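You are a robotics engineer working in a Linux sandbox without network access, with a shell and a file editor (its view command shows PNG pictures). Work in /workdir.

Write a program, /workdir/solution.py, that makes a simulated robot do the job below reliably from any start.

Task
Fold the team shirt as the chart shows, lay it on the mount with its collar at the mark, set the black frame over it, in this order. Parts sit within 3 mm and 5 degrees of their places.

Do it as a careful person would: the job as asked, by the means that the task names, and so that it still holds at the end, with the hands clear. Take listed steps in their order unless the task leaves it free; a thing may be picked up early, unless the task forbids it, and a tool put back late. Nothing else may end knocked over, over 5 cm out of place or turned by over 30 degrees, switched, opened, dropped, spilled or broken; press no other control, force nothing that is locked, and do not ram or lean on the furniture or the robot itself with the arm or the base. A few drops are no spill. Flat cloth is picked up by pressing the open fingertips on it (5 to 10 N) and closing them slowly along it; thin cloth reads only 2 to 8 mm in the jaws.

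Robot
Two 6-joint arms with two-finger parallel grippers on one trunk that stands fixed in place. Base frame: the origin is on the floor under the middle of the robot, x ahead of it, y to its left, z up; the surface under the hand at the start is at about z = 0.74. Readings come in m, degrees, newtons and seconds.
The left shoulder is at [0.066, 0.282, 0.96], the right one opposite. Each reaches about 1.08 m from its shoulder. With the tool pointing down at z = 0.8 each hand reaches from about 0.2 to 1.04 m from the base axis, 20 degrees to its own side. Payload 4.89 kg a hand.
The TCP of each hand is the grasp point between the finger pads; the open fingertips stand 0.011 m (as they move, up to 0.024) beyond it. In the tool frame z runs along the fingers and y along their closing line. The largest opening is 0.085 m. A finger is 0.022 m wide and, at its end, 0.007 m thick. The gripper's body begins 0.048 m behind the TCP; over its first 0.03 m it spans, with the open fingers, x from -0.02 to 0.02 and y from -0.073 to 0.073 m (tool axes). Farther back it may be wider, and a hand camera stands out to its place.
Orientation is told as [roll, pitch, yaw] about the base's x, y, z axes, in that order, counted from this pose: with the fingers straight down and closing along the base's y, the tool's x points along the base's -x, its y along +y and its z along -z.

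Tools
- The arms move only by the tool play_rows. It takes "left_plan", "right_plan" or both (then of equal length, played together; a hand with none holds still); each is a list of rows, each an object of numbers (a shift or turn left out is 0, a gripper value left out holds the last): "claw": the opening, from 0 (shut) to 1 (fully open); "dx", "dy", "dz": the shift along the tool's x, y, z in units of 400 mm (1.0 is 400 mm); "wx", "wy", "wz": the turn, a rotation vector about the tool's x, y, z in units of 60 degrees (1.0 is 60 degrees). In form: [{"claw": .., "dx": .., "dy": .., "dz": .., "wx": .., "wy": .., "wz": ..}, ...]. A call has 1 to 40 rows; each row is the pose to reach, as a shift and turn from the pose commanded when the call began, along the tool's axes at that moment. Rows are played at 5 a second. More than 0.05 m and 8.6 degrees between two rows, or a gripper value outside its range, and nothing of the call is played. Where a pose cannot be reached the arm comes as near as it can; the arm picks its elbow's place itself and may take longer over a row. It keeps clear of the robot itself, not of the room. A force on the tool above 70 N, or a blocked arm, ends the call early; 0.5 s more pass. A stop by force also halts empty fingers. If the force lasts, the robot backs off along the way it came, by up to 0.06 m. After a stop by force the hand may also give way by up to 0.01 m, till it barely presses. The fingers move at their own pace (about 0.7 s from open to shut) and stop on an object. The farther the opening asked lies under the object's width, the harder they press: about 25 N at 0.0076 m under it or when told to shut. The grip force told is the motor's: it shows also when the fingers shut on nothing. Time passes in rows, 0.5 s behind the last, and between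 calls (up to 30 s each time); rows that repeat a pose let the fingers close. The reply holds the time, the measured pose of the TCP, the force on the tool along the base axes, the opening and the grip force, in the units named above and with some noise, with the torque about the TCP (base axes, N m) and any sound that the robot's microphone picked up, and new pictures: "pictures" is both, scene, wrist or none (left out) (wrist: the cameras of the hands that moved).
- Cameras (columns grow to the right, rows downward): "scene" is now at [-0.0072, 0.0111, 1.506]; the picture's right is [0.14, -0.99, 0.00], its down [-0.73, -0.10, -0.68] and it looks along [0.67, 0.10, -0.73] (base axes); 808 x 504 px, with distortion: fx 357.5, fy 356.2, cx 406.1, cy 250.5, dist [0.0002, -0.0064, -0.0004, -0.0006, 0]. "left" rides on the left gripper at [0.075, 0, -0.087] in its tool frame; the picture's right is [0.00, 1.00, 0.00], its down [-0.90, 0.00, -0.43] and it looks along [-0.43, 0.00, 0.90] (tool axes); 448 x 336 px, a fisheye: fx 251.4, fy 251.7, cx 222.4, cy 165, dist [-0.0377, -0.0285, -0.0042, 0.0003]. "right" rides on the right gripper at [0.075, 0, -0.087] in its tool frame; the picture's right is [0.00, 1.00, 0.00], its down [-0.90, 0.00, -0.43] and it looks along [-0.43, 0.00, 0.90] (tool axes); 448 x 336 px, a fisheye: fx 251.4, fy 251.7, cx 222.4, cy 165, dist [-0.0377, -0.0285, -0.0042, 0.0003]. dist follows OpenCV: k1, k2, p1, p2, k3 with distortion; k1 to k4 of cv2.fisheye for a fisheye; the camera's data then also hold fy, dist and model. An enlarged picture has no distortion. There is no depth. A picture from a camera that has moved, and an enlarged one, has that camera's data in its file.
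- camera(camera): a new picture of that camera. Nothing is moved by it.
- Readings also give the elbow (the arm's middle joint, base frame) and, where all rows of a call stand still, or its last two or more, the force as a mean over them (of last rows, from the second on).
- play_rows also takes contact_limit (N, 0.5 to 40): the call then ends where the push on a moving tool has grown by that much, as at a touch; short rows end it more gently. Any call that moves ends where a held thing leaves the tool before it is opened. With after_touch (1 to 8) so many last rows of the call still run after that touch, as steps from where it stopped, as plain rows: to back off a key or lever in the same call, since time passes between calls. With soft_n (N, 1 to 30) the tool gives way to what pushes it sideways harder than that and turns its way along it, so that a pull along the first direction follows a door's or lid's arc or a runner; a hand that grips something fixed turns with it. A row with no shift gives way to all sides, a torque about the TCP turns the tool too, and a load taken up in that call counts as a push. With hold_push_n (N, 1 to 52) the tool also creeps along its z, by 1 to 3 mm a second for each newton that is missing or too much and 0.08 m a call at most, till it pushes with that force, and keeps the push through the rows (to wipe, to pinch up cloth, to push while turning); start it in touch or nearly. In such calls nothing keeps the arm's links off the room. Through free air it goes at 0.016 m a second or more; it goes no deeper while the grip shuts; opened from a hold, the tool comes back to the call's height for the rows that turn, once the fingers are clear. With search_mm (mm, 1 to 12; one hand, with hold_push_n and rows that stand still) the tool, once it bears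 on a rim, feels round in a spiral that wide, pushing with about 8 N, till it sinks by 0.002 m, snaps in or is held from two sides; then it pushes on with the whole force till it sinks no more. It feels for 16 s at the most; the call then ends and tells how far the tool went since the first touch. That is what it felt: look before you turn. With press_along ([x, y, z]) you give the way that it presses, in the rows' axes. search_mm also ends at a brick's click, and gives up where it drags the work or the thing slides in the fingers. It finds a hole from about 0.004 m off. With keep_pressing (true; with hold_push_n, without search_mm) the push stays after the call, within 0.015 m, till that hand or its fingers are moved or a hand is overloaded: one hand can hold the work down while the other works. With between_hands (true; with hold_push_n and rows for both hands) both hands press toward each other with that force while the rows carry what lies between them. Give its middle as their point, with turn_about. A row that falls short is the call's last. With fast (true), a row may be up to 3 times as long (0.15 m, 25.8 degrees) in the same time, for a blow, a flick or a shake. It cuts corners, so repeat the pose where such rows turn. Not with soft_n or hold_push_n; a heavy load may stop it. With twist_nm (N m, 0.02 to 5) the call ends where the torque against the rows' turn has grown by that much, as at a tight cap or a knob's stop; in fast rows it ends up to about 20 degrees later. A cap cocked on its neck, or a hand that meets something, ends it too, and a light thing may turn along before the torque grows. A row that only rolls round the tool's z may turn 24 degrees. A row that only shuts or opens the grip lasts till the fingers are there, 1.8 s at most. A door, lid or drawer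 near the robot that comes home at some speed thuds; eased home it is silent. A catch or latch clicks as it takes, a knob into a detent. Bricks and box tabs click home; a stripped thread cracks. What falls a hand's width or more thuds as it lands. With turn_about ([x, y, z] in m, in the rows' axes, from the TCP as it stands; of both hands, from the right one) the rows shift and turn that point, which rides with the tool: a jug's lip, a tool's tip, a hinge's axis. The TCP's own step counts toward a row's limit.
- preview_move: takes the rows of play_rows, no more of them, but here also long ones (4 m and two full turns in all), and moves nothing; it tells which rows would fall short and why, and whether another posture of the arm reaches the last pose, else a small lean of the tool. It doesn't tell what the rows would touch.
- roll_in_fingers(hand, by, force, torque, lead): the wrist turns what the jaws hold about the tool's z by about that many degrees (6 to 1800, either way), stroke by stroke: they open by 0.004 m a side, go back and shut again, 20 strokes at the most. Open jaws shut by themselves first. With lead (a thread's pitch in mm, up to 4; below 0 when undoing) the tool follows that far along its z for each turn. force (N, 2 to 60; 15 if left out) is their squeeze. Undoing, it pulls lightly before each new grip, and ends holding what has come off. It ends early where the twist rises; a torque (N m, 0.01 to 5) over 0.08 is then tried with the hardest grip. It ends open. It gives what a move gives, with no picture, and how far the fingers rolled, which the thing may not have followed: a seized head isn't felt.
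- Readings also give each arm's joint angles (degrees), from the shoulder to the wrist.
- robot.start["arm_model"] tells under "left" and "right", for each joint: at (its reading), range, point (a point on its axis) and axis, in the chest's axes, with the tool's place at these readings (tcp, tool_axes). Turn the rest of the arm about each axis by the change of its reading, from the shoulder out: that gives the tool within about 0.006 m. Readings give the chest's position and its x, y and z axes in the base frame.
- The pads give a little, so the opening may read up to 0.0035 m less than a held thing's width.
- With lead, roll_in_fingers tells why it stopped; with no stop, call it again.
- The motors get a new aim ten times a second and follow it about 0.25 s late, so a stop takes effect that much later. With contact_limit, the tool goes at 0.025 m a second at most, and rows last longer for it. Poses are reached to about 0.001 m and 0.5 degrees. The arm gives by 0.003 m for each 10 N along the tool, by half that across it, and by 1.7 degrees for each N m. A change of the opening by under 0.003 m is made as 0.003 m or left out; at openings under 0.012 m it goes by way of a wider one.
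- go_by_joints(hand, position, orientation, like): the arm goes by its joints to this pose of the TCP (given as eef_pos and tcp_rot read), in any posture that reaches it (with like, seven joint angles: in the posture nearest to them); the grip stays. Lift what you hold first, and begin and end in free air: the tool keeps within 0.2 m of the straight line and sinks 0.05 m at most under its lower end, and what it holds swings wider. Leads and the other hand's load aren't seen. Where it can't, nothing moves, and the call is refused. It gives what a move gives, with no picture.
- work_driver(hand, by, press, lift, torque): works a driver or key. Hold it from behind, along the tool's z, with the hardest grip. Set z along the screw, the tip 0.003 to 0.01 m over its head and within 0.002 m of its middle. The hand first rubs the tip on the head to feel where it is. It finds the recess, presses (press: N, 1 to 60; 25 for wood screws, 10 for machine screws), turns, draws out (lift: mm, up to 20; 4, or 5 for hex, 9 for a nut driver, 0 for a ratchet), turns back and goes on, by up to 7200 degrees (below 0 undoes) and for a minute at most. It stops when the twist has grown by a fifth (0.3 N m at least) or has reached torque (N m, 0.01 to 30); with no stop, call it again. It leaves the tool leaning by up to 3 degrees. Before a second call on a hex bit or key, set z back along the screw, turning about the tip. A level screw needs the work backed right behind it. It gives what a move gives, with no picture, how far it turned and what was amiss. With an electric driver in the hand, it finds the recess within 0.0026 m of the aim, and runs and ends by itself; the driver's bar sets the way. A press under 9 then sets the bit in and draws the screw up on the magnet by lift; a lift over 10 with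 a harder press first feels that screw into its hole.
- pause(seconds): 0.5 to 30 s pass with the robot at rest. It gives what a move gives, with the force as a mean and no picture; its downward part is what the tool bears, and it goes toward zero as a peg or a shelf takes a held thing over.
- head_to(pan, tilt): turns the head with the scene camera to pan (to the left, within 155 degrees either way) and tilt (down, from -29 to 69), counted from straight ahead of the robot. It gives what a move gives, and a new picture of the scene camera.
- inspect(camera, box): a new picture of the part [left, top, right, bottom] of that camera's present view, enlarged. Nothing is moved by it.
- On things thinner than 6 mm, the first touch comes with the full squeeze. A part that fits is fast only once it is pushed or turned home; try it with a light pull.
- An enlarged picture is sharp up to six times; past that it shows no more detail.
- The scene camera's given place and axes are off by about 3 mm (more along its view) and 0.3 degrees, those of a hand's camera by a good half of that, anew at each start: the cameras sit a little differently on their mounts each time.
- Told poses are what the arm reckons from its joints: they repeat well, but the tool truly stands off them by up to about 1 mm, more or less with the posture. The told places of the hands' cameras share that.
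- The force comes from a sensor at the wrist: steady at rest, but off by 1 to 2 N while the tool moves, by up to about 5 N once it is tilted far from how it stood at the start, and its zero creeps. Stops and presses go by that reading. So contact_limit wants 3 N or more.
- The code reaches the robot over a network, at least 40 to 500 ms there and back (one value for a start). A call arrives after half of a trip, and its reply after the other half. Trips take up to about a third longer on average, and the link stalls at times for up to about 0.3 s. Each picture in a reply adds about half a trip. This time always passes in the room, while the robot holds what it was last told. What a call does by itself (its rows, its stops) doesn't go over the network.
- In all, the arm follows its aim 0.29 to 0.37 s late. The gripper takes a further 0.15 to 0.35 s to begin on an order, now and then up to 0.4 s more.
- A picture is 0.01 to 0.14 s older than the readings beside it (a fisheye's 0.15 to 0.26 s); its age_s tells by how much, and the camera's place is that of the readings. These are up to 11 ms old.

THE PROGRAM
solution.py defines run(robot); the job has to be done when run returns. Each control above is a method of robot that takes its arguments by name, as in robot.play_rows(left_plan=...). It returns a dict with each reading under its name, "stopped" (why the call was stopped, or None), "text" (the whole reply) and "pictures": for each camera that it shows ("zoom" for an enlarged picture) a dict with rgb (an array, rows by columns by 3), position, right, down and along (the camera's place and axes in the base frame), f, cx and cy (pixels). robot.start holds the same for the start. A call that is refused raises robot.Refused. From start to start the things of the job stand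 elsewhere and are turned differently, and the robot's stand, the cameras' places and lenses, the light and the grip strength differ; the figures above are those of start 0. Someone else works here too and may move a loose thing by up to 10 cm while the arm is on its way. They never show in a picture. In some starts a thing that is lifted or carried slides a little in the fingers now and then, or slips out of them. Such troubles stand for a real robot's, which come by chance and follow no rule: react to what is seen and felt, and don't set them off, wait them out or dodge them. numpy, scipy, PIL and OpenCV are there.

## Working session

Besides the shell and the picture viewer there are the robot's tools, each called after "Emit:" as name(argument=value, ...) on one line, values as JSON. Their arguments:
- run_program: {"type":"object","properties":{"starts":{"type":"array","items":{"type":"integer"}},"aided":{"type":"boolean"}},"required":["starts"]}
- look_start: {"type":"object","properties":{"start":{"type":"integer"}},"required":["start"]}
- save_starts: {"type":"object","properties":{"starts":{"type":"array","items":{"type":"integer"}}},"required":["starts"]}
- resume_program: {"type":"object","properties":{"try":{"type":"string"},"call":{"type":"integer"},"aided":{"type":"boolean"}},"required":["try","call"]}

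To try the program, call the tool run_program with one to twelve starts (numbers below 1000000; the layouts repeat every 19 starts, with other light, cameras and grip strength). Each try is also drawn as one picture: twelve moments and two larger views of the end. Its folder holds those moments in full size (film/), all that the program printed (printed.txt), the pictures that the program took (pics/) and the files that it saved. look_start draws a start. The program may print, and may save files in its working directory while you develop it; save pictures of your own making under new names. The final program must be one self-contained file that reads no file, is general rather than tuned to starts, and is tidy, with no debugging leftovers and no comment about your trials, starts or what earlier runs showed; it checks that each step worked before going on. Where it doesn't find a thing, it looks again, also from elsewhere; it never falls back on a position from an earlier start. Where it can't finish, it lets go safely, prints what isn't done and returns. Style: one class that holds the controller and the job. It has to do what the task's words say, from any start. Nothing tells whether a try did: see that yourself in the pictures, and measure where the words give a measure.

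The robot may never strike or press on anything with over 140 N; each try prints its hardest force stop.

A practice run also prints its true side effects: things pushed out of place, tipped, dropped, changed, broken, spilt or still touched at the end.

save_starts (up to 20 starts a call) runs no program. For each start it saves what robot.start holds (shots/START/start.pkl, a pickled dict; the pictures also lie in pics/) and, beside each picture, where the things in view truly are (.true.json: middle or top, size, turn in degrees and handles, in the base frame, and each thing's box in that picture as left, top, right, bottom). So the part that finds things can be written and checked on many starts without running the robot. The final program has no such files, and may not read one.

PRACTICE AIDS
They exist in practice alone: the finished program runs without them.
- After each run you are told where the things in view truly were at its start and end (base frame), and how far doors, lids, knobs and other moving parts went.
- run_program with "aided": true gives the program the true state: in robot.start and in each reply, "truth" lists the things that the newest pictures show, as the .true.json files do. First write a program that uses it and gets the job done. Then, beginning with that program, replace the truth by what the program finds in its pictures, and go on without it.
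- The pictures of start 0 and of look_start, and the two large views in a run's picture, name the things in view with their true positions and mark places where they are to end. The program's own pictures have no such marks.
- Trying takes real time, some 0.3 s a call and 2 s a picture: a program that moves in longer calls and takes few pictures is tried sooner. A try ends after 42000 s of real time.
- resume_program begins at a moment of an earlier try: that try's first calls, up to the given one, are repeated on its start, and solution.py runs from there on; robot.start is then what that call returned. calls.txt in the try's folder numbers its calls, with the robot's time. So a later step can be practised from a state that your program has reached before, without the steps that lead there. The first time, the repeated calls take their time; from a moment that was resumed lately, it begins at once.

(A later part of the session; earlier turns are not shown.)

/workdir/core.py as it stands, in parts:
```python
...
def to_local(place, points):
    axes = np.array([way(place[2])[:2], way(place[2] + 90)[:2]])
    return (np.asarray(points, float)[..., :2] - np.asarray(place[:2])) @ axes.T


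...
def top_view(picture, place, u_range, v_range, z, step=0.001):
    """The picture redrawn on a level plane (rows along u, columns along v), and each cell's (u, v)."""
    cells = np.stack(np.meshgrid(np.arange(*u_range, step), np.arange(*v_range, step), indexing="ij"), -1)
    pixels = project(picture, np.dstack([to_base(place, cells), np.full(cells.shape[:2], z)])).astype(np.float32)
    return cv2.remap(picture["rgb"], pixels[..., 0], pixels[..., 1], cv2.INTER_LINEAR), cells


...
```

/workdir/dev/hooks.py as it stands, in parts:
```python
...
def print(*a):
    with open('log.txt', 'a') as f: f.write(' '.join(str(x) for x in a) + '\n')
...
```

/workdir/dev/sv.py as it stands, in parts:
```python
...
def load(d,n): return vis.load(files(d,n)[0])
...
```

```bash
cd /workdir && cat dev/hooks.py dev/fake.py dev/x6.py dev/sv.py dev/sum.sh dev/keep.sh dev/st.sh dev/mont.py; ls runs | tail -30; ls dev/keep
```

```text
import os, time, traceback, pickle
START = int(os.getcwd().split('start')[-1].split('_')[0]); VAR = START // 19
def print(*a):
    with open('log.txt', 'a') as f: f.write(' '.join(str(x) for x in a) + '\n')
np.set_printoptions(precision=4, suppress=True, linewidth=200)
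T0 = time.time()
_call = ShirtFramer.call
def call(self, control, **kw):
    import sys
    names = []; f = sys._getframe(1)
    while f and len(names) < 4:
        if f.f_code.co_name not in ('call', 'move', '<dictcomp>'): names.append(f.f_code.co_name)
        f = f.f_back
    r = _call(self, control, **kw); self.calls = getattr(self, 'calls', 0) + 1
    line = f"#{self.calls} {control} {'<'.join(names[:3])} t={r.get('t')} wall={time.time()-T0:.0f}"
    if r.get('stopped'): line += ' STOP ' + str(r['stopped'])[:150]
    odd = [k + ':' + str(r[k])[:80] for k in r if k not in self.robot.start and k not in ('truth',) and 'mean force' not in k and 'allow a turn' not in k and control != 'inspect']
    if odd: line += ' ODD ' + str(odd)[:300]
    if control in ('play_rows', 'pause', 'go_by_joints'):
        for h in HANDS:
            if h + '_plan' in kw or control != 'play_rows':
                line += f" | {h[0]} {r[h+'_eef_pos']} r{r[h+'_tcp_rot']} F{r[h+'_contact_force']} w{r[h+'_gripper_width']} g{r[h+'_grasp_force']}"
    print(line.replace(', ', ','))
    if control == 'inspect':
        for t in r.get('truth', []):
            if 'team' in t['name']: print('   TRUTH', str({k: v for k, v in t.items() if k not in ('box', 'name', 'corners')}).replace(' ', ''))
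    if r.get('pictures') and control != 'inspect':
        for t in r.get('truth', []):
            if 'team' not in t['name']:
                key = str([t['name'][-5:], t['centre'], t['yaw'], t['tilt']]).replace(' ', '')
                if SEEN.get(t['name']) != key: SEEN[t['name']] = key; print('   THING', key)
    return r
SEEN = {}
ShirtFramer.call = call
_run = globals().get('run')
def run(robot):
    try: dev(robot)
    except Exception: print(traceback.format_exc().strip())
_refine = refine_box
def refine_box(p, b, pl, z):
    r = _refine(p, b, pl, z); print('   BOX', b.name, p.get('model'), r[0], round(r[1], 2)); return r

_fit_box = fit_box
def fit_box(o, h):
    r = _fit_box(o, h); print('   FIT', r[0], r[1]); return r
_rs = red_share
def red_share(*a):
    r = _rs(*a); print('   RED', round(r, 2)); return r
_sq = ShirtFramer.square_on_field
def square_on_field(j, *a):
    global fit_box
    old = fit_box
    def fb(o, h):
        p, size = old(o, h); line = f"PACKET {to_local(j.mount, p)} {p[2] - j.mount[2]:.1f} {size}"
        for t in j.now.get('truth', []):
            if 'team' in t['name']: line += f" LAID {to_local(j.mount, t['centre'])} {to_local(j.mount, t['neck'])} {t['top_z']} hem {to_local(j.mount, t['own_corners'][:2]).ravel()}"
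        print(line); return p, size
    fit_box = fb
    try: return _sq(j, *a)
    finally: fit_box = old
ShirtFramer.square_on_field = square_on_field
_fs = fit_shirt
def fit_shirt(*a):
    r = _fs(*a); print('   SHIRT', r[0], round(r[1], 2)); return r
"""dry run: kinematic fake robot that shows the start picture; catches plain bugs"""
import sys,pickle,os,numpy as np
sys.path.insert(0,'/workdir')
from scipy.spatial.transform import Rotation as Rot
class Fake:
    class Refused(Exception): pass
    def __init__(s,i):
        s.start=pickle.load(open(f'/workdir/shots/{i}/start.pkl','rb')); s.st=dict(s.start); s.st['t']=0; s.roll={}
    def head_to(s,**k): return dict(s.st,pictures={'scene':s.start['pictures']['scene']})
    def inspect(s,**k): return dict(s.st,pictures={'zoom':s.start['pictures']['scene']})
    def pause(s,**k): return dict(s.st,pictures={})
    def play_rows(s,**k):
        D=np.diag([-1.,1,-1]); n=0
        for h in ('left','right'):
            if h+'_plan' not in k: continue
            rows=k[h+'_plan']; n=len(rows); assert 1<=n<=40
            R=Rot.from_euler('xyz',s.st[h+'_tcp_rot'],degrees=True).as_matrix()@D; p=np.array(s.st[h+'_eef_pos']); pd=np.zeros(3); pw=Rot.identity()
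            for r in rows:
                assert all(type(v) is float for v in r.values()),r
                d=np.array([r.get(x,0) for x in('dx','dy','dz')])*.4; w=Rot.from_rotvec(np.array([r.get(x,0) for x in('wx','wy','wz')])*60,degrees=True)
                assert np.linalg.norm(d-pd)<=.05 and np.degrees((pw.inv()*w).magnitude())<=8.6,(d,pd,np.degrees((pw.inv()*w).magnitude())); pd,pw=d,w
                pose=np.r_[p+R@d,Rot.from_matrix(R@w.as_matrix()@D).as_euler('xyz',degrees=True)]; a=S.arm_state(h,pose)
                if a[0]>.815 or abs(a[2])>175 or abs(a[2]-s.roll.get(h,a[2]))>90: note(f'REACH {h} {pose.round(2)} {np.round(a,3)}')
                s.roll[h]=a[2]
                if 'claw' in r: assert 0<=r['claw']<=1; s.st[h+'_gripper_width']=max(.01,r['claw']*.085)
            s.st[h+'_eef_pos']=np.round(p+R@d,4).tolist(); s.st[h+'_tcp_rot']=np.round(Rot.from_matrix(R@w.as_matrix()@D).as_euler('xyz',degrees=True),1).tolist()
        s.st['t']=round(s.st['t']+n*.2+.5,1)
        return dict(s.st,pictures=s.start['pictures'])
import core as S
NOTES=[]
def note(x):
    import traceback
    if len(NOTES)<4: NOTES.append(x+' in '+'<'.join(t.name for t in traceback.extract_stack()[-7:-4]))
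class J(S.ShirtFramer):
    stage=0; off=0
    def setup(j,i):
        e,sh,F,M=pickle.load(open('/workdir/dev/lay.pkl','rb'))[i]; j.P={S.BOARD:M+(0,0,90),S.FRAME:F+(0,0,90)}; j.log=[]
    def look_at_cloth(j,*a):
        o=super().look_at_cloth(*a)
        if not j.stage: return o
        sh=np.r_[S.to_base(j.bench,(.455-np.clip(j.bench[0]-.49,0,.06),j.off)),j.bench[2]+180]; P=S.SHIRT.copy()
        if j.stage==2: P[:,1]=np.maximum(P[:,1],-.09)
        if j.stage>=3: P=np.array([(0,.09),(.44,.09),(.44,-.09),(0,-.09)])
        if j.stage>=4: P[:,0]=np.maximum(P[:,0],.22)
        if j.stage>=5: P[:,0]-=.33; sh=j.P[S.BOARD]
        P=P[np.linalg.norm(P-np.roll(P,1,0),axis=1)>1e-4]
        return S.along_outline(S.to_base(sh,P),.001)[0]
    def survey(j,h): o=j.look_at_cloth(); j.overhead(o.mean(0),h); return o
    def look_for(j,b): return j.P[b].copy()
    def locate(j,b,last=None): j.overhead(j.P[b],b.top); return j.P[b].copy()
    def let_go(j,*a,**k): j.stage+=1; j.log.append(str([int(j.pose(h)[4]) for h in S.HANDS])); super().let_go(*a,**k)
    def slide(j,s,p,g,h): super().slide(s,p,g,h); j.off+=S.to_local(p,g)[1]; j.log.append(f'slide{j.off:.2f}')
    def push_mount(j,a): j.log.append(f'push{S.to_local(j.mount,a).round(2)}'); super().push_mount(a); j.P[S.BOARD]=j.mount.copy()
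    def drag_frame(j,h,f,s,rest=0):
        super().drag_frame(h,f,s,rest); j.P[S.FRAME][:2]+=s[-1]; j.log.append('drag')
    def plan_carry(j,f,g,r): j.goal=g; return super().plan_carry(f,g,r)
    def carry_frame(j,c): super().carry_frame(c); j.P[S.FRAME]=j.goal.copy(); j.log.append('carry'+str([int(x[0][4]) for x in c.values()]))
if __name__=='__main__':
    es=S.edge_spot
    S.merged_outline=lambda *a: j.look_at_cloth()
    S.seen_outline=lambda p,near,z,**k: None
    S.edge_spot=lambda o,near,*a: np.array(near) if o is None else es(o,near,*a)
    rs=S.red_share
    for i in map(int,sys.argv[1:]) if sys.argv[1:] else range(19):
        j=J(Fake(i)); j.setup(i); S.red_share=lambda *a: rs(*a) if j.stage==0 else .7 if j.stage>=5 else 0 if j.stage==4 else 1
        S.print=lambda *a: None if a[0]=='PACKET' else j.log.append(str(a)); NOTES.clear()
        exec(os.environ.get('PRE','')); j.work(); print(i,j.now['t'],' '.join(j.log).replace(', ',','),*NOTES,sep=' ; ')
def dev(robot):
    h = (3, 5)[VAR % 2]
    TAPER[1] = (3.5, h); TAPER[-1] = (7, h)
    print('variant', TAPER)
    ShirtFramer(robot).work()
# sv.py RUN cols kind[:k],... [starts] -> rectified wrist views (kinds strip, packet, laid) to /tmp/m.png
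import sys,glob,re; sys.path[:0]=['/workdir','/workdir/dev']
from core import *
import vis
def nums(l): return np.array([float(x) for x in re.findall(r'-?\d+\.\d*(?:e[-+]?\d+)?',l)])
def surveys(d):
    out={}; pics=[]; mount=[]
    for l in open(d+'/log.txt'):
        m=re.match(r'#(\d+) play_rows grip<overhead<(\w+)',l)
        if m: pics=pics[-1:]+[int(m[1])]; by=m[2]
        if 'BOX mount fish' in l: mount.append(nums(l)[:3])
        if 'FIT' in l and len(pics)==2:
            f=nums(l); kind='strip' if f[3]>.3 else 'packet'
            if mount and np.linalg.norm(np.mean(mount[-2:],0)[:2]-f[:2])<.1:
                kind='laid' if by!='survey' else 'x'; f[:3]=np.mean(mount[-2:],0)
            elif by!='survey': kind='x'
            out.setdefault(kind,[]).append((pics,f)); pics=[]
    return out
def files(d,n):
    calls=[int(m[1]) for l in open(d+'/log.txt') for m in [re.match(r'#(\d+) (head_to|inspect|camera|play_rows grip<overhead|play_rows grip<pinch)',l)] if m]
    ks=sorted({f.split('/')[-1][:3] for f in glob.glob(d+'/pics/*.png')})[1:]
    return sorted(glob.glob(f'{d}/pics/{ks[calls.index(n)]}_*.png'))
def load(d,n): return vis.load(files(d,n)[0])
if __name__=='__main__':
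    ims=[]; cols=int(sys.argv[2])
    for d in sorted(glob.glob(f'/workdir/dev/keep/{int(sys.argv[1]):03d}_*')):
        st=d.split('start')[1]
        if sys.argv[4:] and st not in sys.argv[4:]: continue
        S=surveys(d)
        for kind in sys.argv[3].split(','):
            kind,k=(kind+':-1').split(':')[:2]
            v=np.zeros((320,300,3),np.uint8)
            if kind in S and int(k)<len(S[kind]):
                pics,f=S[kind][int(k)]; sc=1.6 if kind=='strip' else 1
                v=top_view(load(d,pics[0]),f[:3],(-.16*sc,.16*sc),(-.15*sc,.15*sc),.768 if kind=='laid' else .75,.001*sc)[0][:320,:300][::-1,::-1,::-1].copy()
                a,b=int(90/sc),int((225 if sc>1 else 110)/sc); cv2.rectangle(v,(150-a,160-b),(150+a,160+b),(255,128,0),1)
            cv2.putText(v,st+' '+kind,(3,13),0,.5,(0,0,0),1); ims.append(v)
    while len(ims)%cols: ims.append(ims[0]*0)
    cv2.imwrite('/tmp/m.png',np.vstack([np.hstack(ims[i:i+cols]) for i in range(0,len(ims),cols)]))
#!/bin/sh
for d in /workdir/dev/keep/$(printf %03d $1)_*; do s=${d##*start}; echo "== $s L$(( s % 19 ))"; grep -e PACKET -e Trying -e 'No hold' -e Stopped -e Error -e 'meet the' -e NOTE $d/log.txt | sed 's/0\.\([0-9][0-9][0-9]\)[0-9]/.\1/g; s/  */ /g' | cut -c1-150 | uniq; done
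#!/bin/sh
for d in /workdir/runs/$(printf %03d $1)_*; do k=/workdir/dev/keep/$(basename $d); mkdir -p $k; cp -r $d/pics $d/log.txt $k/; done
#!/bin/sh
# last lines of each log of a run
for d in /workdir/runs/$(printf %03d $1)_*; do echo "== $(basename $d): $(grep -c STOP $d/log.txt) stops, $(grep -c ODD $d/log.txt) odd; $(grep '^#' $d/log.txt | tail -1 | cut -c1-${2:-60}) :: $(grep -v '^#' $d/log.txt | grep -v TRUTH | tail -1 | cut -c1-150)"; done
import sys,cv2,glob,os,numpy as np
# mont.py cols w RUN:START:kind:index[:l,t,r,b] ...   -> /tmp/m.png
out='/tmp/m.png'
if os.path.exists(out): os.remove(out)
cols=int(sys.argv[1]); w=int(sys.argv[2]); ims=[]
for f in sys.argv[3:]:
    crop=None; lab=f
    if ':' in f:
        p=f.split(':'); d=glob.glob(f'/workdir/runs/{int(p[0]):03d}_*{"start"}{p[1]}')[0]
        fs=sorted(glob.glob(f'{d}/pics/*_{p[2]}.png')) or sorted(glob.glob(f'{d}/*{p[2]}*.png')) or sorted(glob.glob(f'{d}/*{p[2]}*.jpg'))
        try: f=fs[int(p[3])]
        except IndexError: print('missing',f); ims.append(np.zeros((10,w,3),np.uint8)); continue
        lab=p[1]+' '+os.path.basename(f)[:-4]
        if len(p)>4: crop=[int(x) for x in p[4].split(',')]
    im=cv2.imread(f)
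    if crop: im=im[crop[1]:crop[3],crop[0]:crop[2]]
    im=cv2.resize(im,(w,int(im.shape[0]*w/im.shape[1])),interpolation=cv2.INTER_AREA if w<im.shape[1] else cv2.INTER_CUBIC)
    cv2.putText(im,lab[-40:],(3,13),0,0.45,(0,255,255),1); ims.append(im)
rows=[]
for i in range(0,len(ims),cols):
    r=ims[i:i+cols]; h=max(x.shape[0] for x in r)
    r=[np.pad(x,((0,h-x.shape[0]),(0,0),(0,0))) for x in r]+[np.zeros((h,w,3),np.uint8)]*(cols-len(r))
    rows.append(np.hstack(r))
cv2.imwrite(out,np.vstack(rows))
014_start285
014_start293
014_start305
014_start317
014_start334
014_start337
015_start346
015_start353
015_start363
015_start376
015_start386
015_start389
015_start409
015_start415
015_start429
015_start435
015_start438
015_start449
016_start456
016_start457
016_start461
016_start464
016_start467
016_start471
016_start478
016_start479
016_start486
016_start487
016_start489
016_start493
013_start20
013_start21
013_start23
013_start26
013_start27
013_start28
013_start29
013_start32
013_start33
013_start35
013_start49
013_start50
014_start231
014_start240
014_start252
014_start262
014_start273
014_start284
014_start285
014_start293
014_start305
014_start317
014_start334
014_start337
015_start346
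015_start353
015_start363
015_start376
015_start386
015_start389
015_start409
015_start415
015_start429
015_start435
015_start438
015_start449
016_start456
016_start457
016_start461
016_start464
016_start467
016_start471
016_start478
016_start479
016_start486
016_start487
016_start489
016_start493
```

```bash
cd /workdir && python3 dev/sv.py 16 6 packet,laid && dev/sum.sh 16
```

```text
== 456 L0
PACKET [-.000 .000] -2.9 [.227 .188] LAID [-.012 .002] [.101 .004] 0.789 hem [ .101 .036 .090 -0.067 ]
PACKET [ .000 -.000] -1.3 [.226 .189] LAID [-.011 .001] [.103 .006] 0.787 hem [ .100 .039 0.092 -.064]
PACKET [ .001 -.000] -1.3 [.227 .189] LAID [-.011 .000] [.103 .006] 0.787 hem [ .100 .039 0.092 -0.065 ]
Trying again: the hands have no hold.
PACKET [ .000 -.001] -1.4 [.226 .191] LAID [-.011 .001] [.103 .006] 0.786 hem [ .100 .039 .093 -.063]
== 457 L1
PACKET [-.002 .005] 2.9 [0.226 .186] LAID [-.017 .003] [.095 0.003 ] 0.792 hem [ .086 .047 .086 -0.045 ]
PACKET [0.002 .002] 0.7 [.228 .184] LAID [-.014 -0. ] [ .100 -.003] 0.788 hem [ .094 .039 .089 -.051]
PACKET [.002 .001] 0.7 [.229 0.184 ] LAID [-.014 -.000] [ .100 -.004] 0.788 hem [ .094 0.039 .089 -.051]
== 461 L5
PACKET [-.001 .000] 2.3 [.232 .200] LAID [-.017 .007] [.103 .013] 0.789 hem [ .088 .057 .079 -.072]
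PACKET [.000 0. ] 1.6 [.232 .200] LAID [-.014 .007] [.105 .009] 0.788 hem [ .091 .054 .080 -.075]
PACKET [ .000 -0. ] 1.4 [.232 .201] LAID [-.014 .007] [.105 .010] 0.788 hem [ .091 .054 .079 -.075]
== 464 L8
PACKET [ .000 -.001] -1.9 [0.23 .187] LAID [-.013 .000] [ .102 -.002] 0.789 hem [ .091 .031 .091 -0.061 ]
== 467 L11
#87 play_rows carry<fold_side<fold_left_side t=176.3 wall=749 ODD ['left hand out of reach,approached as far as the arm can:row 1 (row 1: the arm woul
Trying again: the hands have no hold.
PACKET [-.003 .002] 2.2 [.234 .205] LAID [-.014 0.004 ] [ .101 -.027] 0.795 hem [ 0.081 0.074 .092 -.046]
PACKET [-.000 .001] 0.4 [.232 .209] LAID [-.010 .002] [ .103 -.030] 0.793 hem [ .086 .071 0.094 -0.052 ]
PACKET [.000 .001] 0.2 [.231 .208] LAID [-.010 .001] [ .103 -.031] 0.793 hem [ .087 .070 .094 -.052]
PACKET [.000 .001] 0.1 [.231 .208] LAID [-0.01 .001] [ .103 -.031] 0.793 hem [ .087 .070 .094 -.052]
Trying again: the hands missed the frame's walls.
#292 play_rows travel<clasp<drag_frame t=717.1 wall=3459 ODD ['left hand out of reach,approached as far as the arm can:row 14 (row 14: the arm would m
Trying again: an arm did not get to its place.
#300 play_rows travel<clasp<drag_frame t=741.8 wall=3492 ODD ['left hand out of reach,approached as far as the arm can:row 14 (row 14: the arm would m
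Trying again: an arm did not get to its place.
#308 play_rows travel<clasp<drag_frame t=766.4 wall=3526 ODD ['left hand out of reach,approached as far as the arm can:row 14 (row 14: the arm would m
Trying again: an arm did not get to its place.
#309 play_rows travel<park<views t=767.5 wall=3528 ODD ['right hand out of reach,approached as far as the arm can:row 2 (row 2: the arm would meet the
Trying again: an arm did not get to its place.
#317 play_rows travel<clasp<drag_frame t=791.9 wall=3559 ODD ['left hand out of reach,approached as far as the arm can:row 14 (row 14: the arm would m
Trying again: an arm did not get to its place.
#325 play_rows travel<clasp<drag_frame t=816.3 wall=3587 ODD ['left hand out of reach,approached as far as the arm can:row 14 (row 14: the arm would m
Trying again: an arm did not get to its place.
#326 play_rows travel<park<views t=817.4 wall=3589 ODD ['right hand out of reach,approached as far as the arm can:row 2 (row 2: the arm would meet the
Trying again: an arm did not get to its place.
Trying again: the frame is not where the head sees it.
Stopped because the frame is not where the head sees it. Not done: set the frame over it; leave the mount in its place.
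== 471 L15
Trying again: the hands have no hold.
PACKET [-.004 .007] 5.4 [.224 .193] LAID [-0.018 .002] [0.095 .003] 0.791 hem [ .092 .057 .099 -.042]
PACKET [-.000 .002] 1.7 [.225 .193] LAID [-.012 -.001] [ .099 -.006] 0.788 hem [ .101 .047 0.1 -.054]
PACKET [.000 .001] 0.5 [.225 .192] LAID [-.011 -.002] [ .101 -.009] 0.789 hem [ .103 .044 .100 -.058]
PACKET [.000 .001] 0.5 [.224 .192] LAID [-.011 -.002] [ .101 -.010] 0.789 hem [ .103 0.044 .100 -.058]
== 478 L3
PACKET [.004 0.003 ] 3.8 [.225 .179] LAID [-.009 .001] [.105 .011] 0.79 hem [ .085 .027 .077 -.022]
PACKET [.001 .000] 0.5 [.226 .179] LAID [-.010 -.000] [.103 .002] 0.787 hem [ .084 .020 .073 -0.029 ]
Trying again: the hands missed the frame's walls.
PACKET [.001 0.001 ] 0.5 [.226 .179] LAID [-.010 -.000] [.103 .002] 0.787 hem [ .084 .020 .073 -.029]
== 479 L4
PACKET [-.000 .002] -0.1 [.226 .199] LAID [-.011 .002] [.096 .015] 0.795 hem [ .100 .048 .092 -.064]
PACKET [-.001 .001] -0.1 [.224 .200] LAID [-.010 .001] [.097 .013] 0.793 hem [ .101 .047 .092 -.066]
PACKET [-0.001 .000] -0.1 [.221 .199] LAID [-.009 .001] [.097 .012] 0.788 hem [ .102 .046 .094 -.066]
PACKET [.000 .000] -0.0 [0.222 .199] LAID [-.008 .001] [.098 .010] 0.788 hem [ 0.104 .046 .095 -.068]
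PACKET [.001 .000] 0.0 [.222 .199] LAID [-.007 .001] [.099 0.011 ] 0.788 hem [ .104 .046 .096 -.068]
== 486 L11
#68 play_rows pinch<take<fold_side t=148.4 wall=737 ODD ['left hand out of reach,approached as far as the arm can:row 1 (row 1: the arm would meet the
#75 play_rows pinch<take<fold_side t=164.0 wall=951 ODD ['left hand out of reach,approached as far as the arm can:row 1 (row 1: the arm would meet the
PACKET [-.005 .018] 5.5 [.231 .228] LAID [-0.022 .005] [.102 .005] 0.795 hem [ .066 .143 .069 -.030]
Trying again: the shirt does not lie as the chart shows.
PACKET [-.005 .018] 5.3 [.231 .227] LAID [-.021 .005] [.102 .005] 0.795 hem [ .067 .143 .069 -.030]
Trying again: the shirt does not lie as the chart shows.
PACKET [-.005 0.019 ] 5.3 [.231 .227] LAID [-.021 .005] [.102 0.006 ] 0.795 hem [ 0.067 .143 .069 -.030]
Trying again: the shirt does not lie as the chart shows.
PACKET [-.005 0.019 ] 5.3 [.231 .228] LAID [-.021 .005] [.102 .005] 0.795 hem [ .067 .143 .069 -.030]
Trying again: the shirt does not lie as the chart shows.
Stopped because the shirt does not lie as the chart shows. Not done: square it on the field; set the frame over it; leave the mount in its place.
== 487 L12
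PACKET [-.005 .007] 1.2 [.234 .204] LAID [-.018 .000] [ .098 -.013] 0.789 hem [ .075 .068 .081 -.034]
PACKET [-.000 0.003 ] 0.9 [.233 .208] LAID [-.013 -.004] [ .102 -.019] 0.788 hem [ 0.081 .061 .086 -.040]
PACKET [.000 .001] 0.5 [.232 .208] LAID [-.011 -.006] [ .103 -.021] 0.788 hem [ .082 .059 .087 -.042]
PACKET [.001 .001] 0.3 [.233 .208] LAID [-.011 -.006] [ .103 -.021] 0.788 hem [ .082 .059 .087 -.042]
== 489 L14
PACKET [-.002 .003] 0.6 [0.228 .183] LAID [-.018 .003] [.094 .008] 0.791 hem [ .086 .050 .091 -.036]
PACKET [-.000 .000] 0.3 [.227 .183] LAID [-.015 .001] [.097 .006] 0.789 hem [ .089 .048 .094 -.039]
PACKET [-.000 .000] 0.4 [.227 .182] LAID [-.015 .001] [.097 .006] 0.789 hem [ .089 .048 .094 -.039]
== 493 L18
Trying again: an arm did not get to its place.
PACKET [-.003 0.002 ] 0.8 [.226 .194] LAID [-.009 .003] [.097 .003] 0.793 hem [ .101 .050 .087 -0.042 ]
PACKET [-.000 .001] 0.2 [.225 0.196 ] LAID [-.006 .001] [.100 .001] 0.789 hem [ .104 .049 .091 -.044]
PACKET [.000 .000] 0.4 [.225 .196] LAID [-.005 .002] [.101 .001] 0.789 hem [ .105 .051 .092 -.044]
PACKET [.000 .000] 0.3 [.225 .195] LAID [-.005 0.002 ] [.101 .001] 0.789 hem [ .105 .051 .092 -.044]
```

View /tmp/m.png

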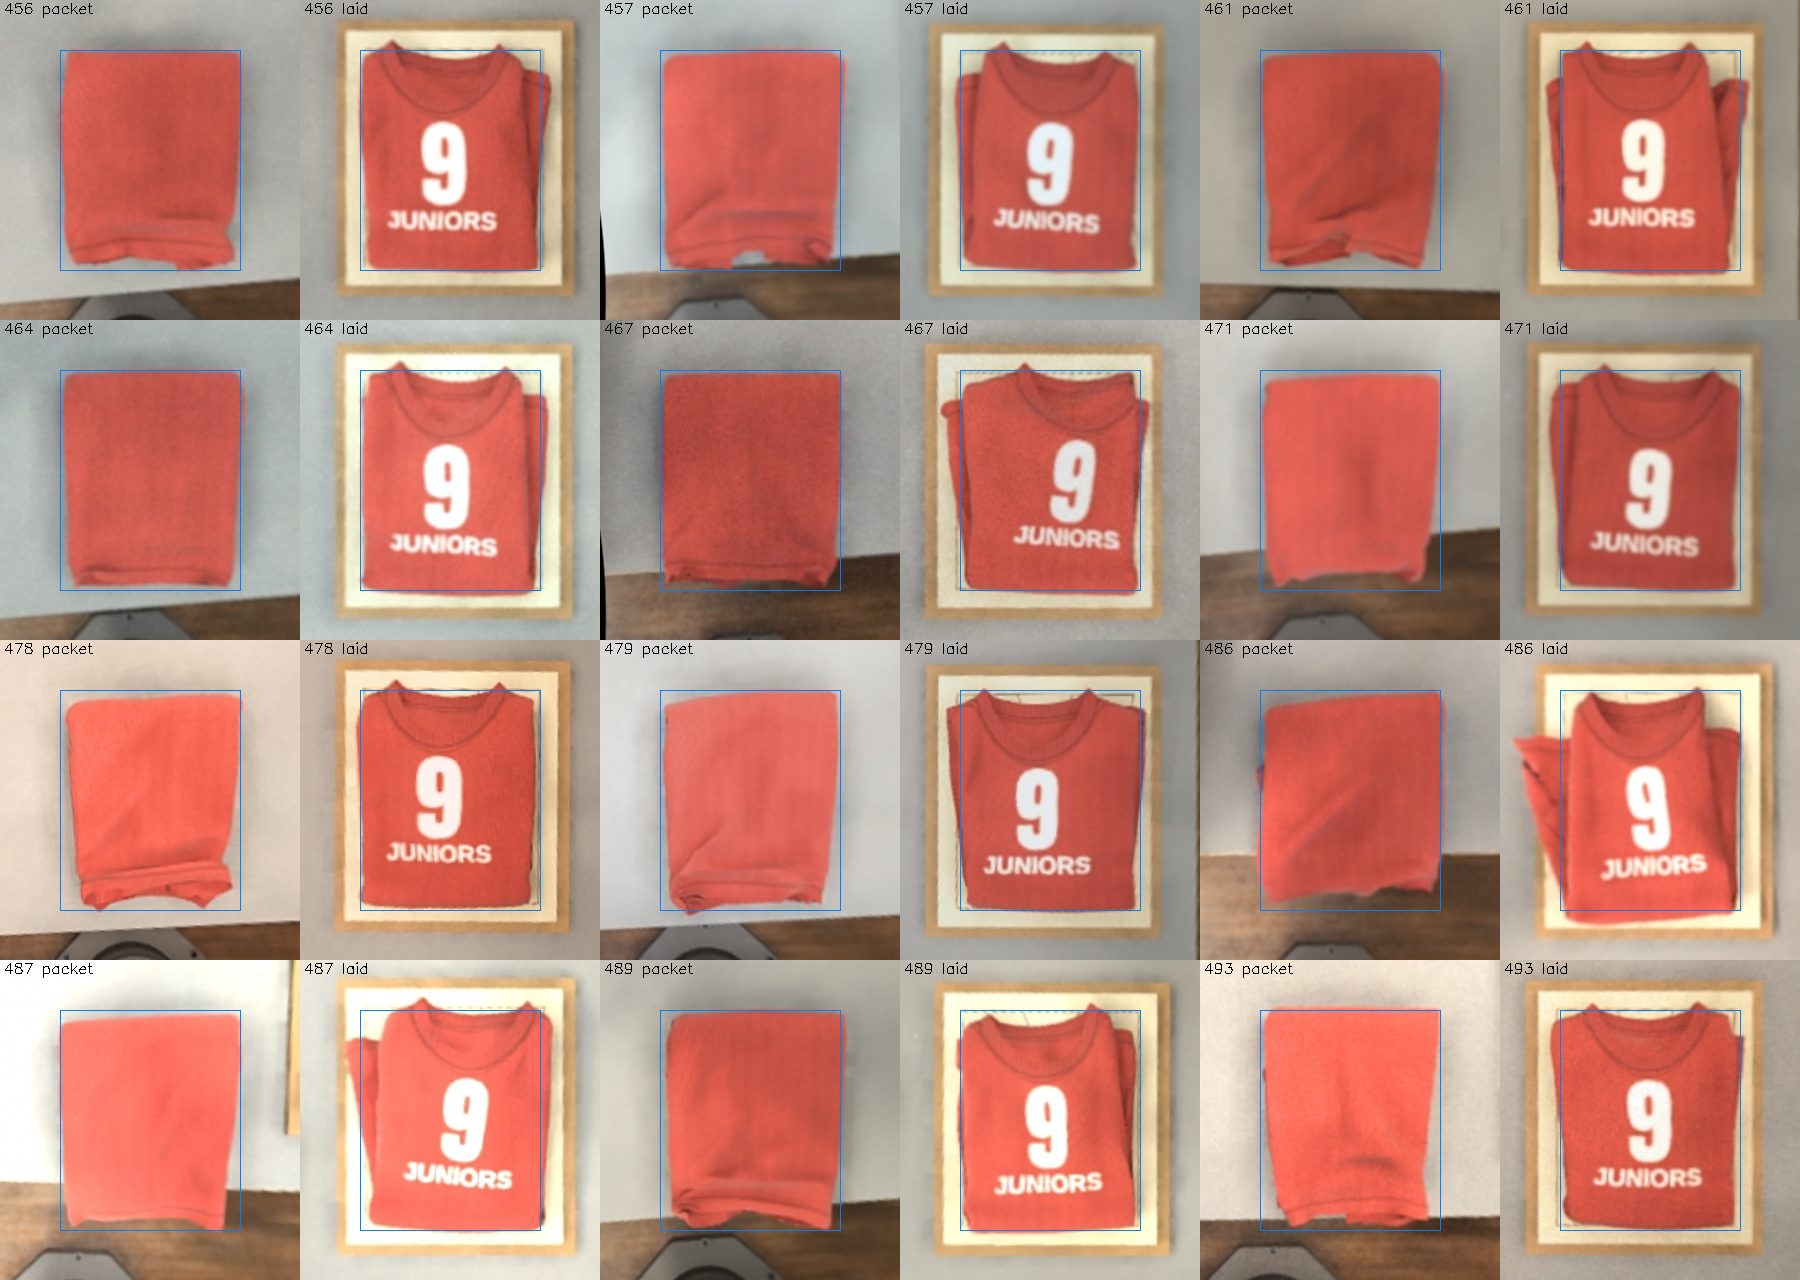

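```bash
cd /workdir && cat > dev/t_open.py <<'E'
import sys,glob,re,ast,pickle; sys.path[:0]=['/workdir','/workdir/dev']
from core import *
L=pickle.load(open('dev/lay.pkl','rb'))
np.set_printoptions(precision=3,suppress=True,linewidth=200)
for d in sorted(glob.glob('dev/keep/016_*')):
    st=int(d.split('start')[1]); b=L[st%19][0]; T=None; w=None
    for l in open(d+'/log.txt'):
        if 'TRUTH' in l and w is None: T=ast.literal_eval(l.split('TRUTH')[1].strip())
        if 'carry<turn_onto' in l and w is None: w=re.findall(r' w([\d.]+)',l); n=l.split()[0]
    if st==456: print(T)
    f=lambda p: np.r_[to_local(b,p),p[2]-.74]
    print(st,n,np.round(b,3),'neck',f(T['neck']),'hem',f(T['own_corners'][0]),f(T['own_corners'][1]),'top',T['top_z'],w)
E
python3 dev/t_open.py; python3 -c "
import pickle,numpy as np
np.set_printoptions(precision=3,suppress=True,linewidth=200)
L=pickle.load(open('dev/lay.pkl','rb'))
for i in range(19): print(i,*[np.array(x) for x in L[i]])"
```

```text
{'centre': [0.607, 0.012, 0.754], 'top_z': 0.778, 'own_corners': [[0.497, 0.026, 0.745], [0.478, -0.004, 0.742], [0.632, 0.083, 0.76], [0.612, -0.038, 0.75]], 'lies_open': 0.25, 'neck': [0.502, 0.026, 0.741]}
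456 #134 [ 0.463  0.012 -2.811] neck [0.038 0.016 0.001] hem [0.033 0.015 0.005] [ 0.016 -0.016  0.002] top 0.778 ['0.0051', '0.0064']
457 #134 [ 0.508 -0.073 -5.179] neck [0.018 0.028 0.002] hem [-0.003  0.056  0.002] [0.    0.009 0.002] top 0.779 ['0.0059', '0.0059']
461 #118 [0.491 0.082 0.891] neck [ 0.038 -0.041  0.002] hem [ 0.033 -0.043  0.013] [ 0.042 -0.058  0.01 ] top 0.782 ['0.0056', '0.0064']
464 #118 [0.484 0.128 5.385] neck [ 0.033 -0.036  0.002] hem [ 0.025 -0.024  0.002] [ 0.023 -0.047  0.002] top 0.775 ['0.0072', '0.0072']
467 #221 [ 0.561 -0.197 -5.643] neck [-0.014  0.214 -0.006] hem [-0.01   0.276  0.006] [-0.005  0.229  0.005] top 0.777 ['0.0043', '0.0063']
471 #151 [0.56  0.132 6.481] neck [-0.019 -0.053 -0.019] hem [-0.036 -0.037 -0.022] [-0.041 -0.075 -0.03 ] top 0.778 ['0.0056', '0.0061']
478 #117 [ 0.443  0.017 -3.395] neck [0.03  0.017 0.002] hem [0.038 0.01  0.004] [ 0.041 -0.019  0.005] top 0.783 ['0.0063', '0.0059']
479 #118 [0.484 0.112 6.591] neck [ 0.03  -0.057  0.002] hem [ 0.021 -0.058  0.002] [ 0.024 -0.076  0.003] top 0.78 ['0.0049', '0.0057']
486 #179 [ 0.561 -0.197 -5.643] neck [-0.024  0.208 -0.032] hem [-0.033  0.287 -0.037] [-0.024  0.21  -0.015] top 0.784 ['0.0049', '0.0059']
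487 #133 [ 0.567 -0.033  2.716] neck [-0.02  -0.012 -0.023] hem [-0.027  0.015 -0.011] [-0.017  0.001 -0.011] top 0.786 ['0.0056', '0.0067']
489 #134 [0.507 0.058 6.286] neck [ 0.001 -0.016  0.002] hem [-0.009  0.01   0.004] [-0.005 -0.016  0.002] top 0.781 ['0.0071', '0.0064']
493 #135 [ 0.511 -0.091  2.131] neck [0.013 0.021 0.002] hem [0.02  0.009 0.009] [-0.002  0.015  0.003] top 0.779 ['0.0048', '0.0056']
0 [ 0.463  0.012 -2.811] [0.499 0.011 0.198] [   0.742    0.494 -162.   ] [  0.656  -0.415 -93.   ]
1 [ 0.508 -0.073 -5.179] [ 0.55  -0.064 -2.576] [   0.775    0.411 -169.   ] [  0.686  -0.497 -95.   ]
2 [ 0.498 -0.051 -0.252] [ 0.535 -0.062  3.099] [ 0.699  0.374 94.   ] [  0.713  -0.481 -90.   ]
3 [ 0.443  0.017 -3.395] [ 0.479  0.02  -0.593] [ 0.698  0.44  83.   ] [  0.631  -0.409 -94.   ]
4 [0.484 0.112 6.591] [0.525 0.075 9.679] [  0.629   0.537 -80.   ] [  0.749  -0.32  -83.   ]
5 [0.491 0.082 0.891] [0.532 0.067 4.02 ] [  0.736   0.557 -51.   ] [  0.717  -0.348 -89.   ]
6 [0.449 0.046 2.462] [0.491 0.025 5.475] [0.717 0.512 3.   ] [  0.686  -0.385 -88.   ]
7 [0.45  0.109 6.398] [0.497 0.071 9.744] [   0.605    0.569 -118.   ] [  0.722  -0.323 -83.   ]
8 [0.484 0.128 5.385] [0.524 0.096 8.541] [ 0.721  0.566 95.   ] [  0.74   -0.304 -84.   ]
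9 [ 0.485  0.018 -3.526] [ 0.524  0.02  -0.462] [ 0.72   0.491 34.   ] [  0.675  -0.409 -93.   ]
10 [0.457 0.078 6.505] [0.471 0.051 7.002] [  0.649   0.493 -89.   ] [  0.726  -0.349 -83.   ]
11 [ 0.561 -0.197 -5.643] [ 0.603 -0.186 -2.701] [  0.825   0.264 164.   ] [  0.738  -0.62  -96.   ]
12 [ 0.567 -0.033  2.716] [ 0.592 -0.058  6.406] [  0.821   0.475 -50.   ] [  0.808  -0.428 -87.   ]
13 [ 0.425 -0.1    2.159] [ 0.461 -0.119  4.878] [  0.656   0.374 154.   ] [  0.652  -0.531 -88.   ]
14 [0.507 0.058 6.286] [0.547 0.023 9.267] [  0.722   0.523 163.   ] [  0.769  -0.373 -84.   ]
15 [0.56  0.132 6.481] [0.601 0.095 9.733] [   0.694    0.605 -160.   ] [  0.826  -0.3   -83.   ]
16 [ 0.476 -0.005 -2.399] [ 0.515 -0.008  0.99 ] [ 0.723  0.458 29.   ] [  0.678  -0.433 -92.   ]
17 [ 0.47  -0.05  -5.823] [ 0.487 -0.038 -3.173] [  0.773   0.47  101.   ] [  0.655  -0.44  -96.   ]
18 [ 0.511 -0.091  2.131] [ 0.516 -0.096  1.254] [  0.662   0.394 -14.   ] [  0.741  -0.499 -88.   ]
```

```bash
cd /workdir && grep -h 'press_and_shut<pinch' dev/keep/016_start4{56,64,89}/log.txt | cut -c1-260; python3 - <<'E'
import sys; sys.path[:0]=['/workdir','/workdir/dev']
from core import *
import pickle
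L=pickle.load(open('dev/lay.pkl','rb'))
ims=[]
for i in (11,12):
    p=pickle.load(open(f'shots/{i}/start.pkl','rb'))['pictures']['scene']
    v,c=top_view(p,L[i][0],(-.15,.85),(-1,1),.74,.0025)
    v=v[::-1,::-1,::-1].copy()
    for y in np.arange(-1,1,.25): cv2.line(v,(int((1-y)/.0025),330),(int((1-y)/.0025),400),(0,255,0),1); cv2.putText(v,str(y),(int((1-y)/.0025),390),0,.4,(0,255,255),1)
    ims.append(v)
cv2.imwrite('/tmp/m.png',np.hstack(ims))
E
```

```text
#17 play_rows grip<press_and_shut<pinch t=36.1 wall=164 | l [0.514,0.165,0.7656] r[0.3,-0.1,-90.4] F[1.8,0.3,6.7] w0.0035 g30.5 | r [0.5123,-0.1424,0.7654] r[-0.5,-0.4,90.0] F[1.4,-0.4,7.2] w0.0032 g12.3
#40 play_rows grip<press_and_shut<pinch t=91.5 wall=661 | r [0.6012,0.2531,0.7656] r[-0.4,-0.3,8.3] F[1.2,-1.3,7.1] w0.0035 g11.8
#46 play_rows grip<press_and_shut<pinch t=104.8 wall=873 | l [0.9141,0.1479,0.7653] r[-0.3,-0.5,-4.9] F[-0.2,-1.4,7.4] w0.0032 g30.6
#60 play_rows grip<press_and_shut<pinch t=132.4 wall=1049 | l [0.571,-0.2142,0.7652] r[-0.1,0.0,-16.9] F[0.5,1.7,7.3] w0.0024 g31.4
#66 play_rows grip<press_and_shut<pinch t=145.2 wall=1296 | r [0.8926,-0.1498,0.7658] r[0.1,-0.3,-4.3] F[0.4,1.3,7.2] w0.0024 g30.7
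#85 play_rows grip<press_and_shut<pinch t=193.4 wall=1520 | l [0.915,0.046,0.7686] r[0.1,-16.1,-95.9] F[0.2,1.5,7.4] w0.0032 g30.3
#86 play_rows grip<press_and_shut<pinch t=197.0 wall=1621 | r [0.9011,-0.086,0.7674] r[-0.2,0.0,84.8] F[-1.2,0.9,6.9] w0.0032 g30.7
#133 play_rows grip<press_and_shut<pinch t=323.8 wall=2009 | l [0.6914,0.0674,0.7722] r[0.2,0.2,-98.1] F[-0.8,0.9,7.4] w0.0064 g31.2 | r [0.6715,-0.0626,0.7731] r[0.2,0.1,82.4] F[-1.6,-0.2,8.1] w0.0077 g30.7
#17 play_rows grip<press_and_shut<pinch t=34.6 wall=111 | l [0.5147,0.2527,0.766] r[0.3,-0.1,-81.6] F[1.5,0.7,7.0] w0.0039 g22.7 | r [0.557,-0.0547,0.7661] r[-0.5,0.1,98.6] F[1.5,0.3,7.0] w0.0027 g23.4
#40 play_rows grip<press_and_shut<pinch t=87.0 wall=440 | r [0.5917,0.3418,0.7668] r[0.2,-4.4,15.6] F[1.7,0.2,7.3] w0.0024 g22.8
#46 play_rows grip<press_and_shut<pinch t=99.9 wall=632 | l [0.9092,0.2746,0.7667] r[-0.4,-0.4,2.6] F[0.6,-1.2,6.9] w0.0027 g22.8
#60 play_rows grip<press_and_shut<pinch t=131.1 wall=873 | l [0.6208,-0.1323,0.7666] r[-0.2,-0.4,-9.3] F[1.4,0.8,5.7] w0.0027 g7.6
#66 play_rows grip<press_and_shut<pinch t=144.9 wall=1152 | r [0.9395,-0.0175,0.7683] r[0.3,-16.3,3.5] F[-0.2,1.1,7.0] w0.0024 g22.9
#85 play_rows grip<press_and_shut<pinch t=193.0 wall=1391 | l [0.9265,0.1842,0.7681] r[0.1,-0.1,-72.3] F[-1.0,-0.8,6.8] w0.0033 g22.9
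#86 play_rows grip<press_and_shut<pinch t=199.8 wall=1555 | r [0.93,0.0407,0.7698] r[0.1,-32.5,77.6] F[-0.8,0.4,7.1] w0.0051 g3.6
#117 play_rows grip<press_and_shut<pinch t=286.4 wall=1905 | l [0.7024,0.1688,0.7736] r[-0.2,0.0,-89.0] F[0.4,0.5,7.5] w0.0084 g22.5 | r [0.7022,0.0371,0.7739] r[0.0,0.0,91.4] F[-0.1,-0.9,7.2] w0.0081 g22.9
#17 play_rows grip<press_and_shut<pinch t=38.7 wall=94 | l [0.5333,0.1783,0.7656] r[0.5,-0.2,-80.4] F[1.9,-0.1,7.3] w0.0023 g22.5 | r [0.5837,-0.1245,0.7658] r[-0.1,-0.1,99.3] F[0.7,1.0,6.9] w0.0028 g22.8
#40 play_rows grip<press_and_shut<pinch t=99.6 wall=444 | r [0.5819,0.2915,0.7659] r[-0.2,-0.2,16.6] F[-0.1,-2.0,6.7] w0.0021 g22.6
#46 play_rows grip<press_and_shut<pinch t=114.5 wall=661 | l [0.9011,0.2142,0.7657] r[-0.3,-0.3,3.7] F[0.6,-1.4,7.5] w0.0028 g23.0
#60 play_rows grip<press_and_shut<pinch t=150.5 wall=914 | l [0.6068,-0.1839,0.7654] r[0.0,0.0,-8.9] F[1.1,1.4,7.5] w0.0037 g9.2
#66 play_rows grip<press_and_shut<pinch t=165.7 wall=1190 | r [0.9263,-0.0734,0.7669] r[0.2,-8.2,3.7] F[-1.4,0.7,7.7] w0.0023 g22.7
#85 play_rows grip<press_and_shut<pinch t=219.6 wall=1459 | l [0.9103,0.1362,0.7686] r[-0.1,0.0,-86.8] F[-1.3,-0.8,6.7] w0.0028 g23.1
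#86 play_rows grip<press_and_shut<pinch t=222.8 wall=1541 | r [0.919,0.0049,0.7692] r[-0.1,-32.2,93.2] F[-0.7,-1.1,8.0] w0.0044 g13.9
#133 play_rows grip<press_and_shut<pinch t=369.5 wall=2092 | l [0.6821,0.1197,0.7731] r[0.0,0.0,-88.1] F[0.5,-0.2,7.2] w0.008 g23.3 | r [0.6893,-0.0111,0.7731] r[-0.3,0.1,91.9] F[-0.7,-0.9,7.2] w0.0069 g22.8
```

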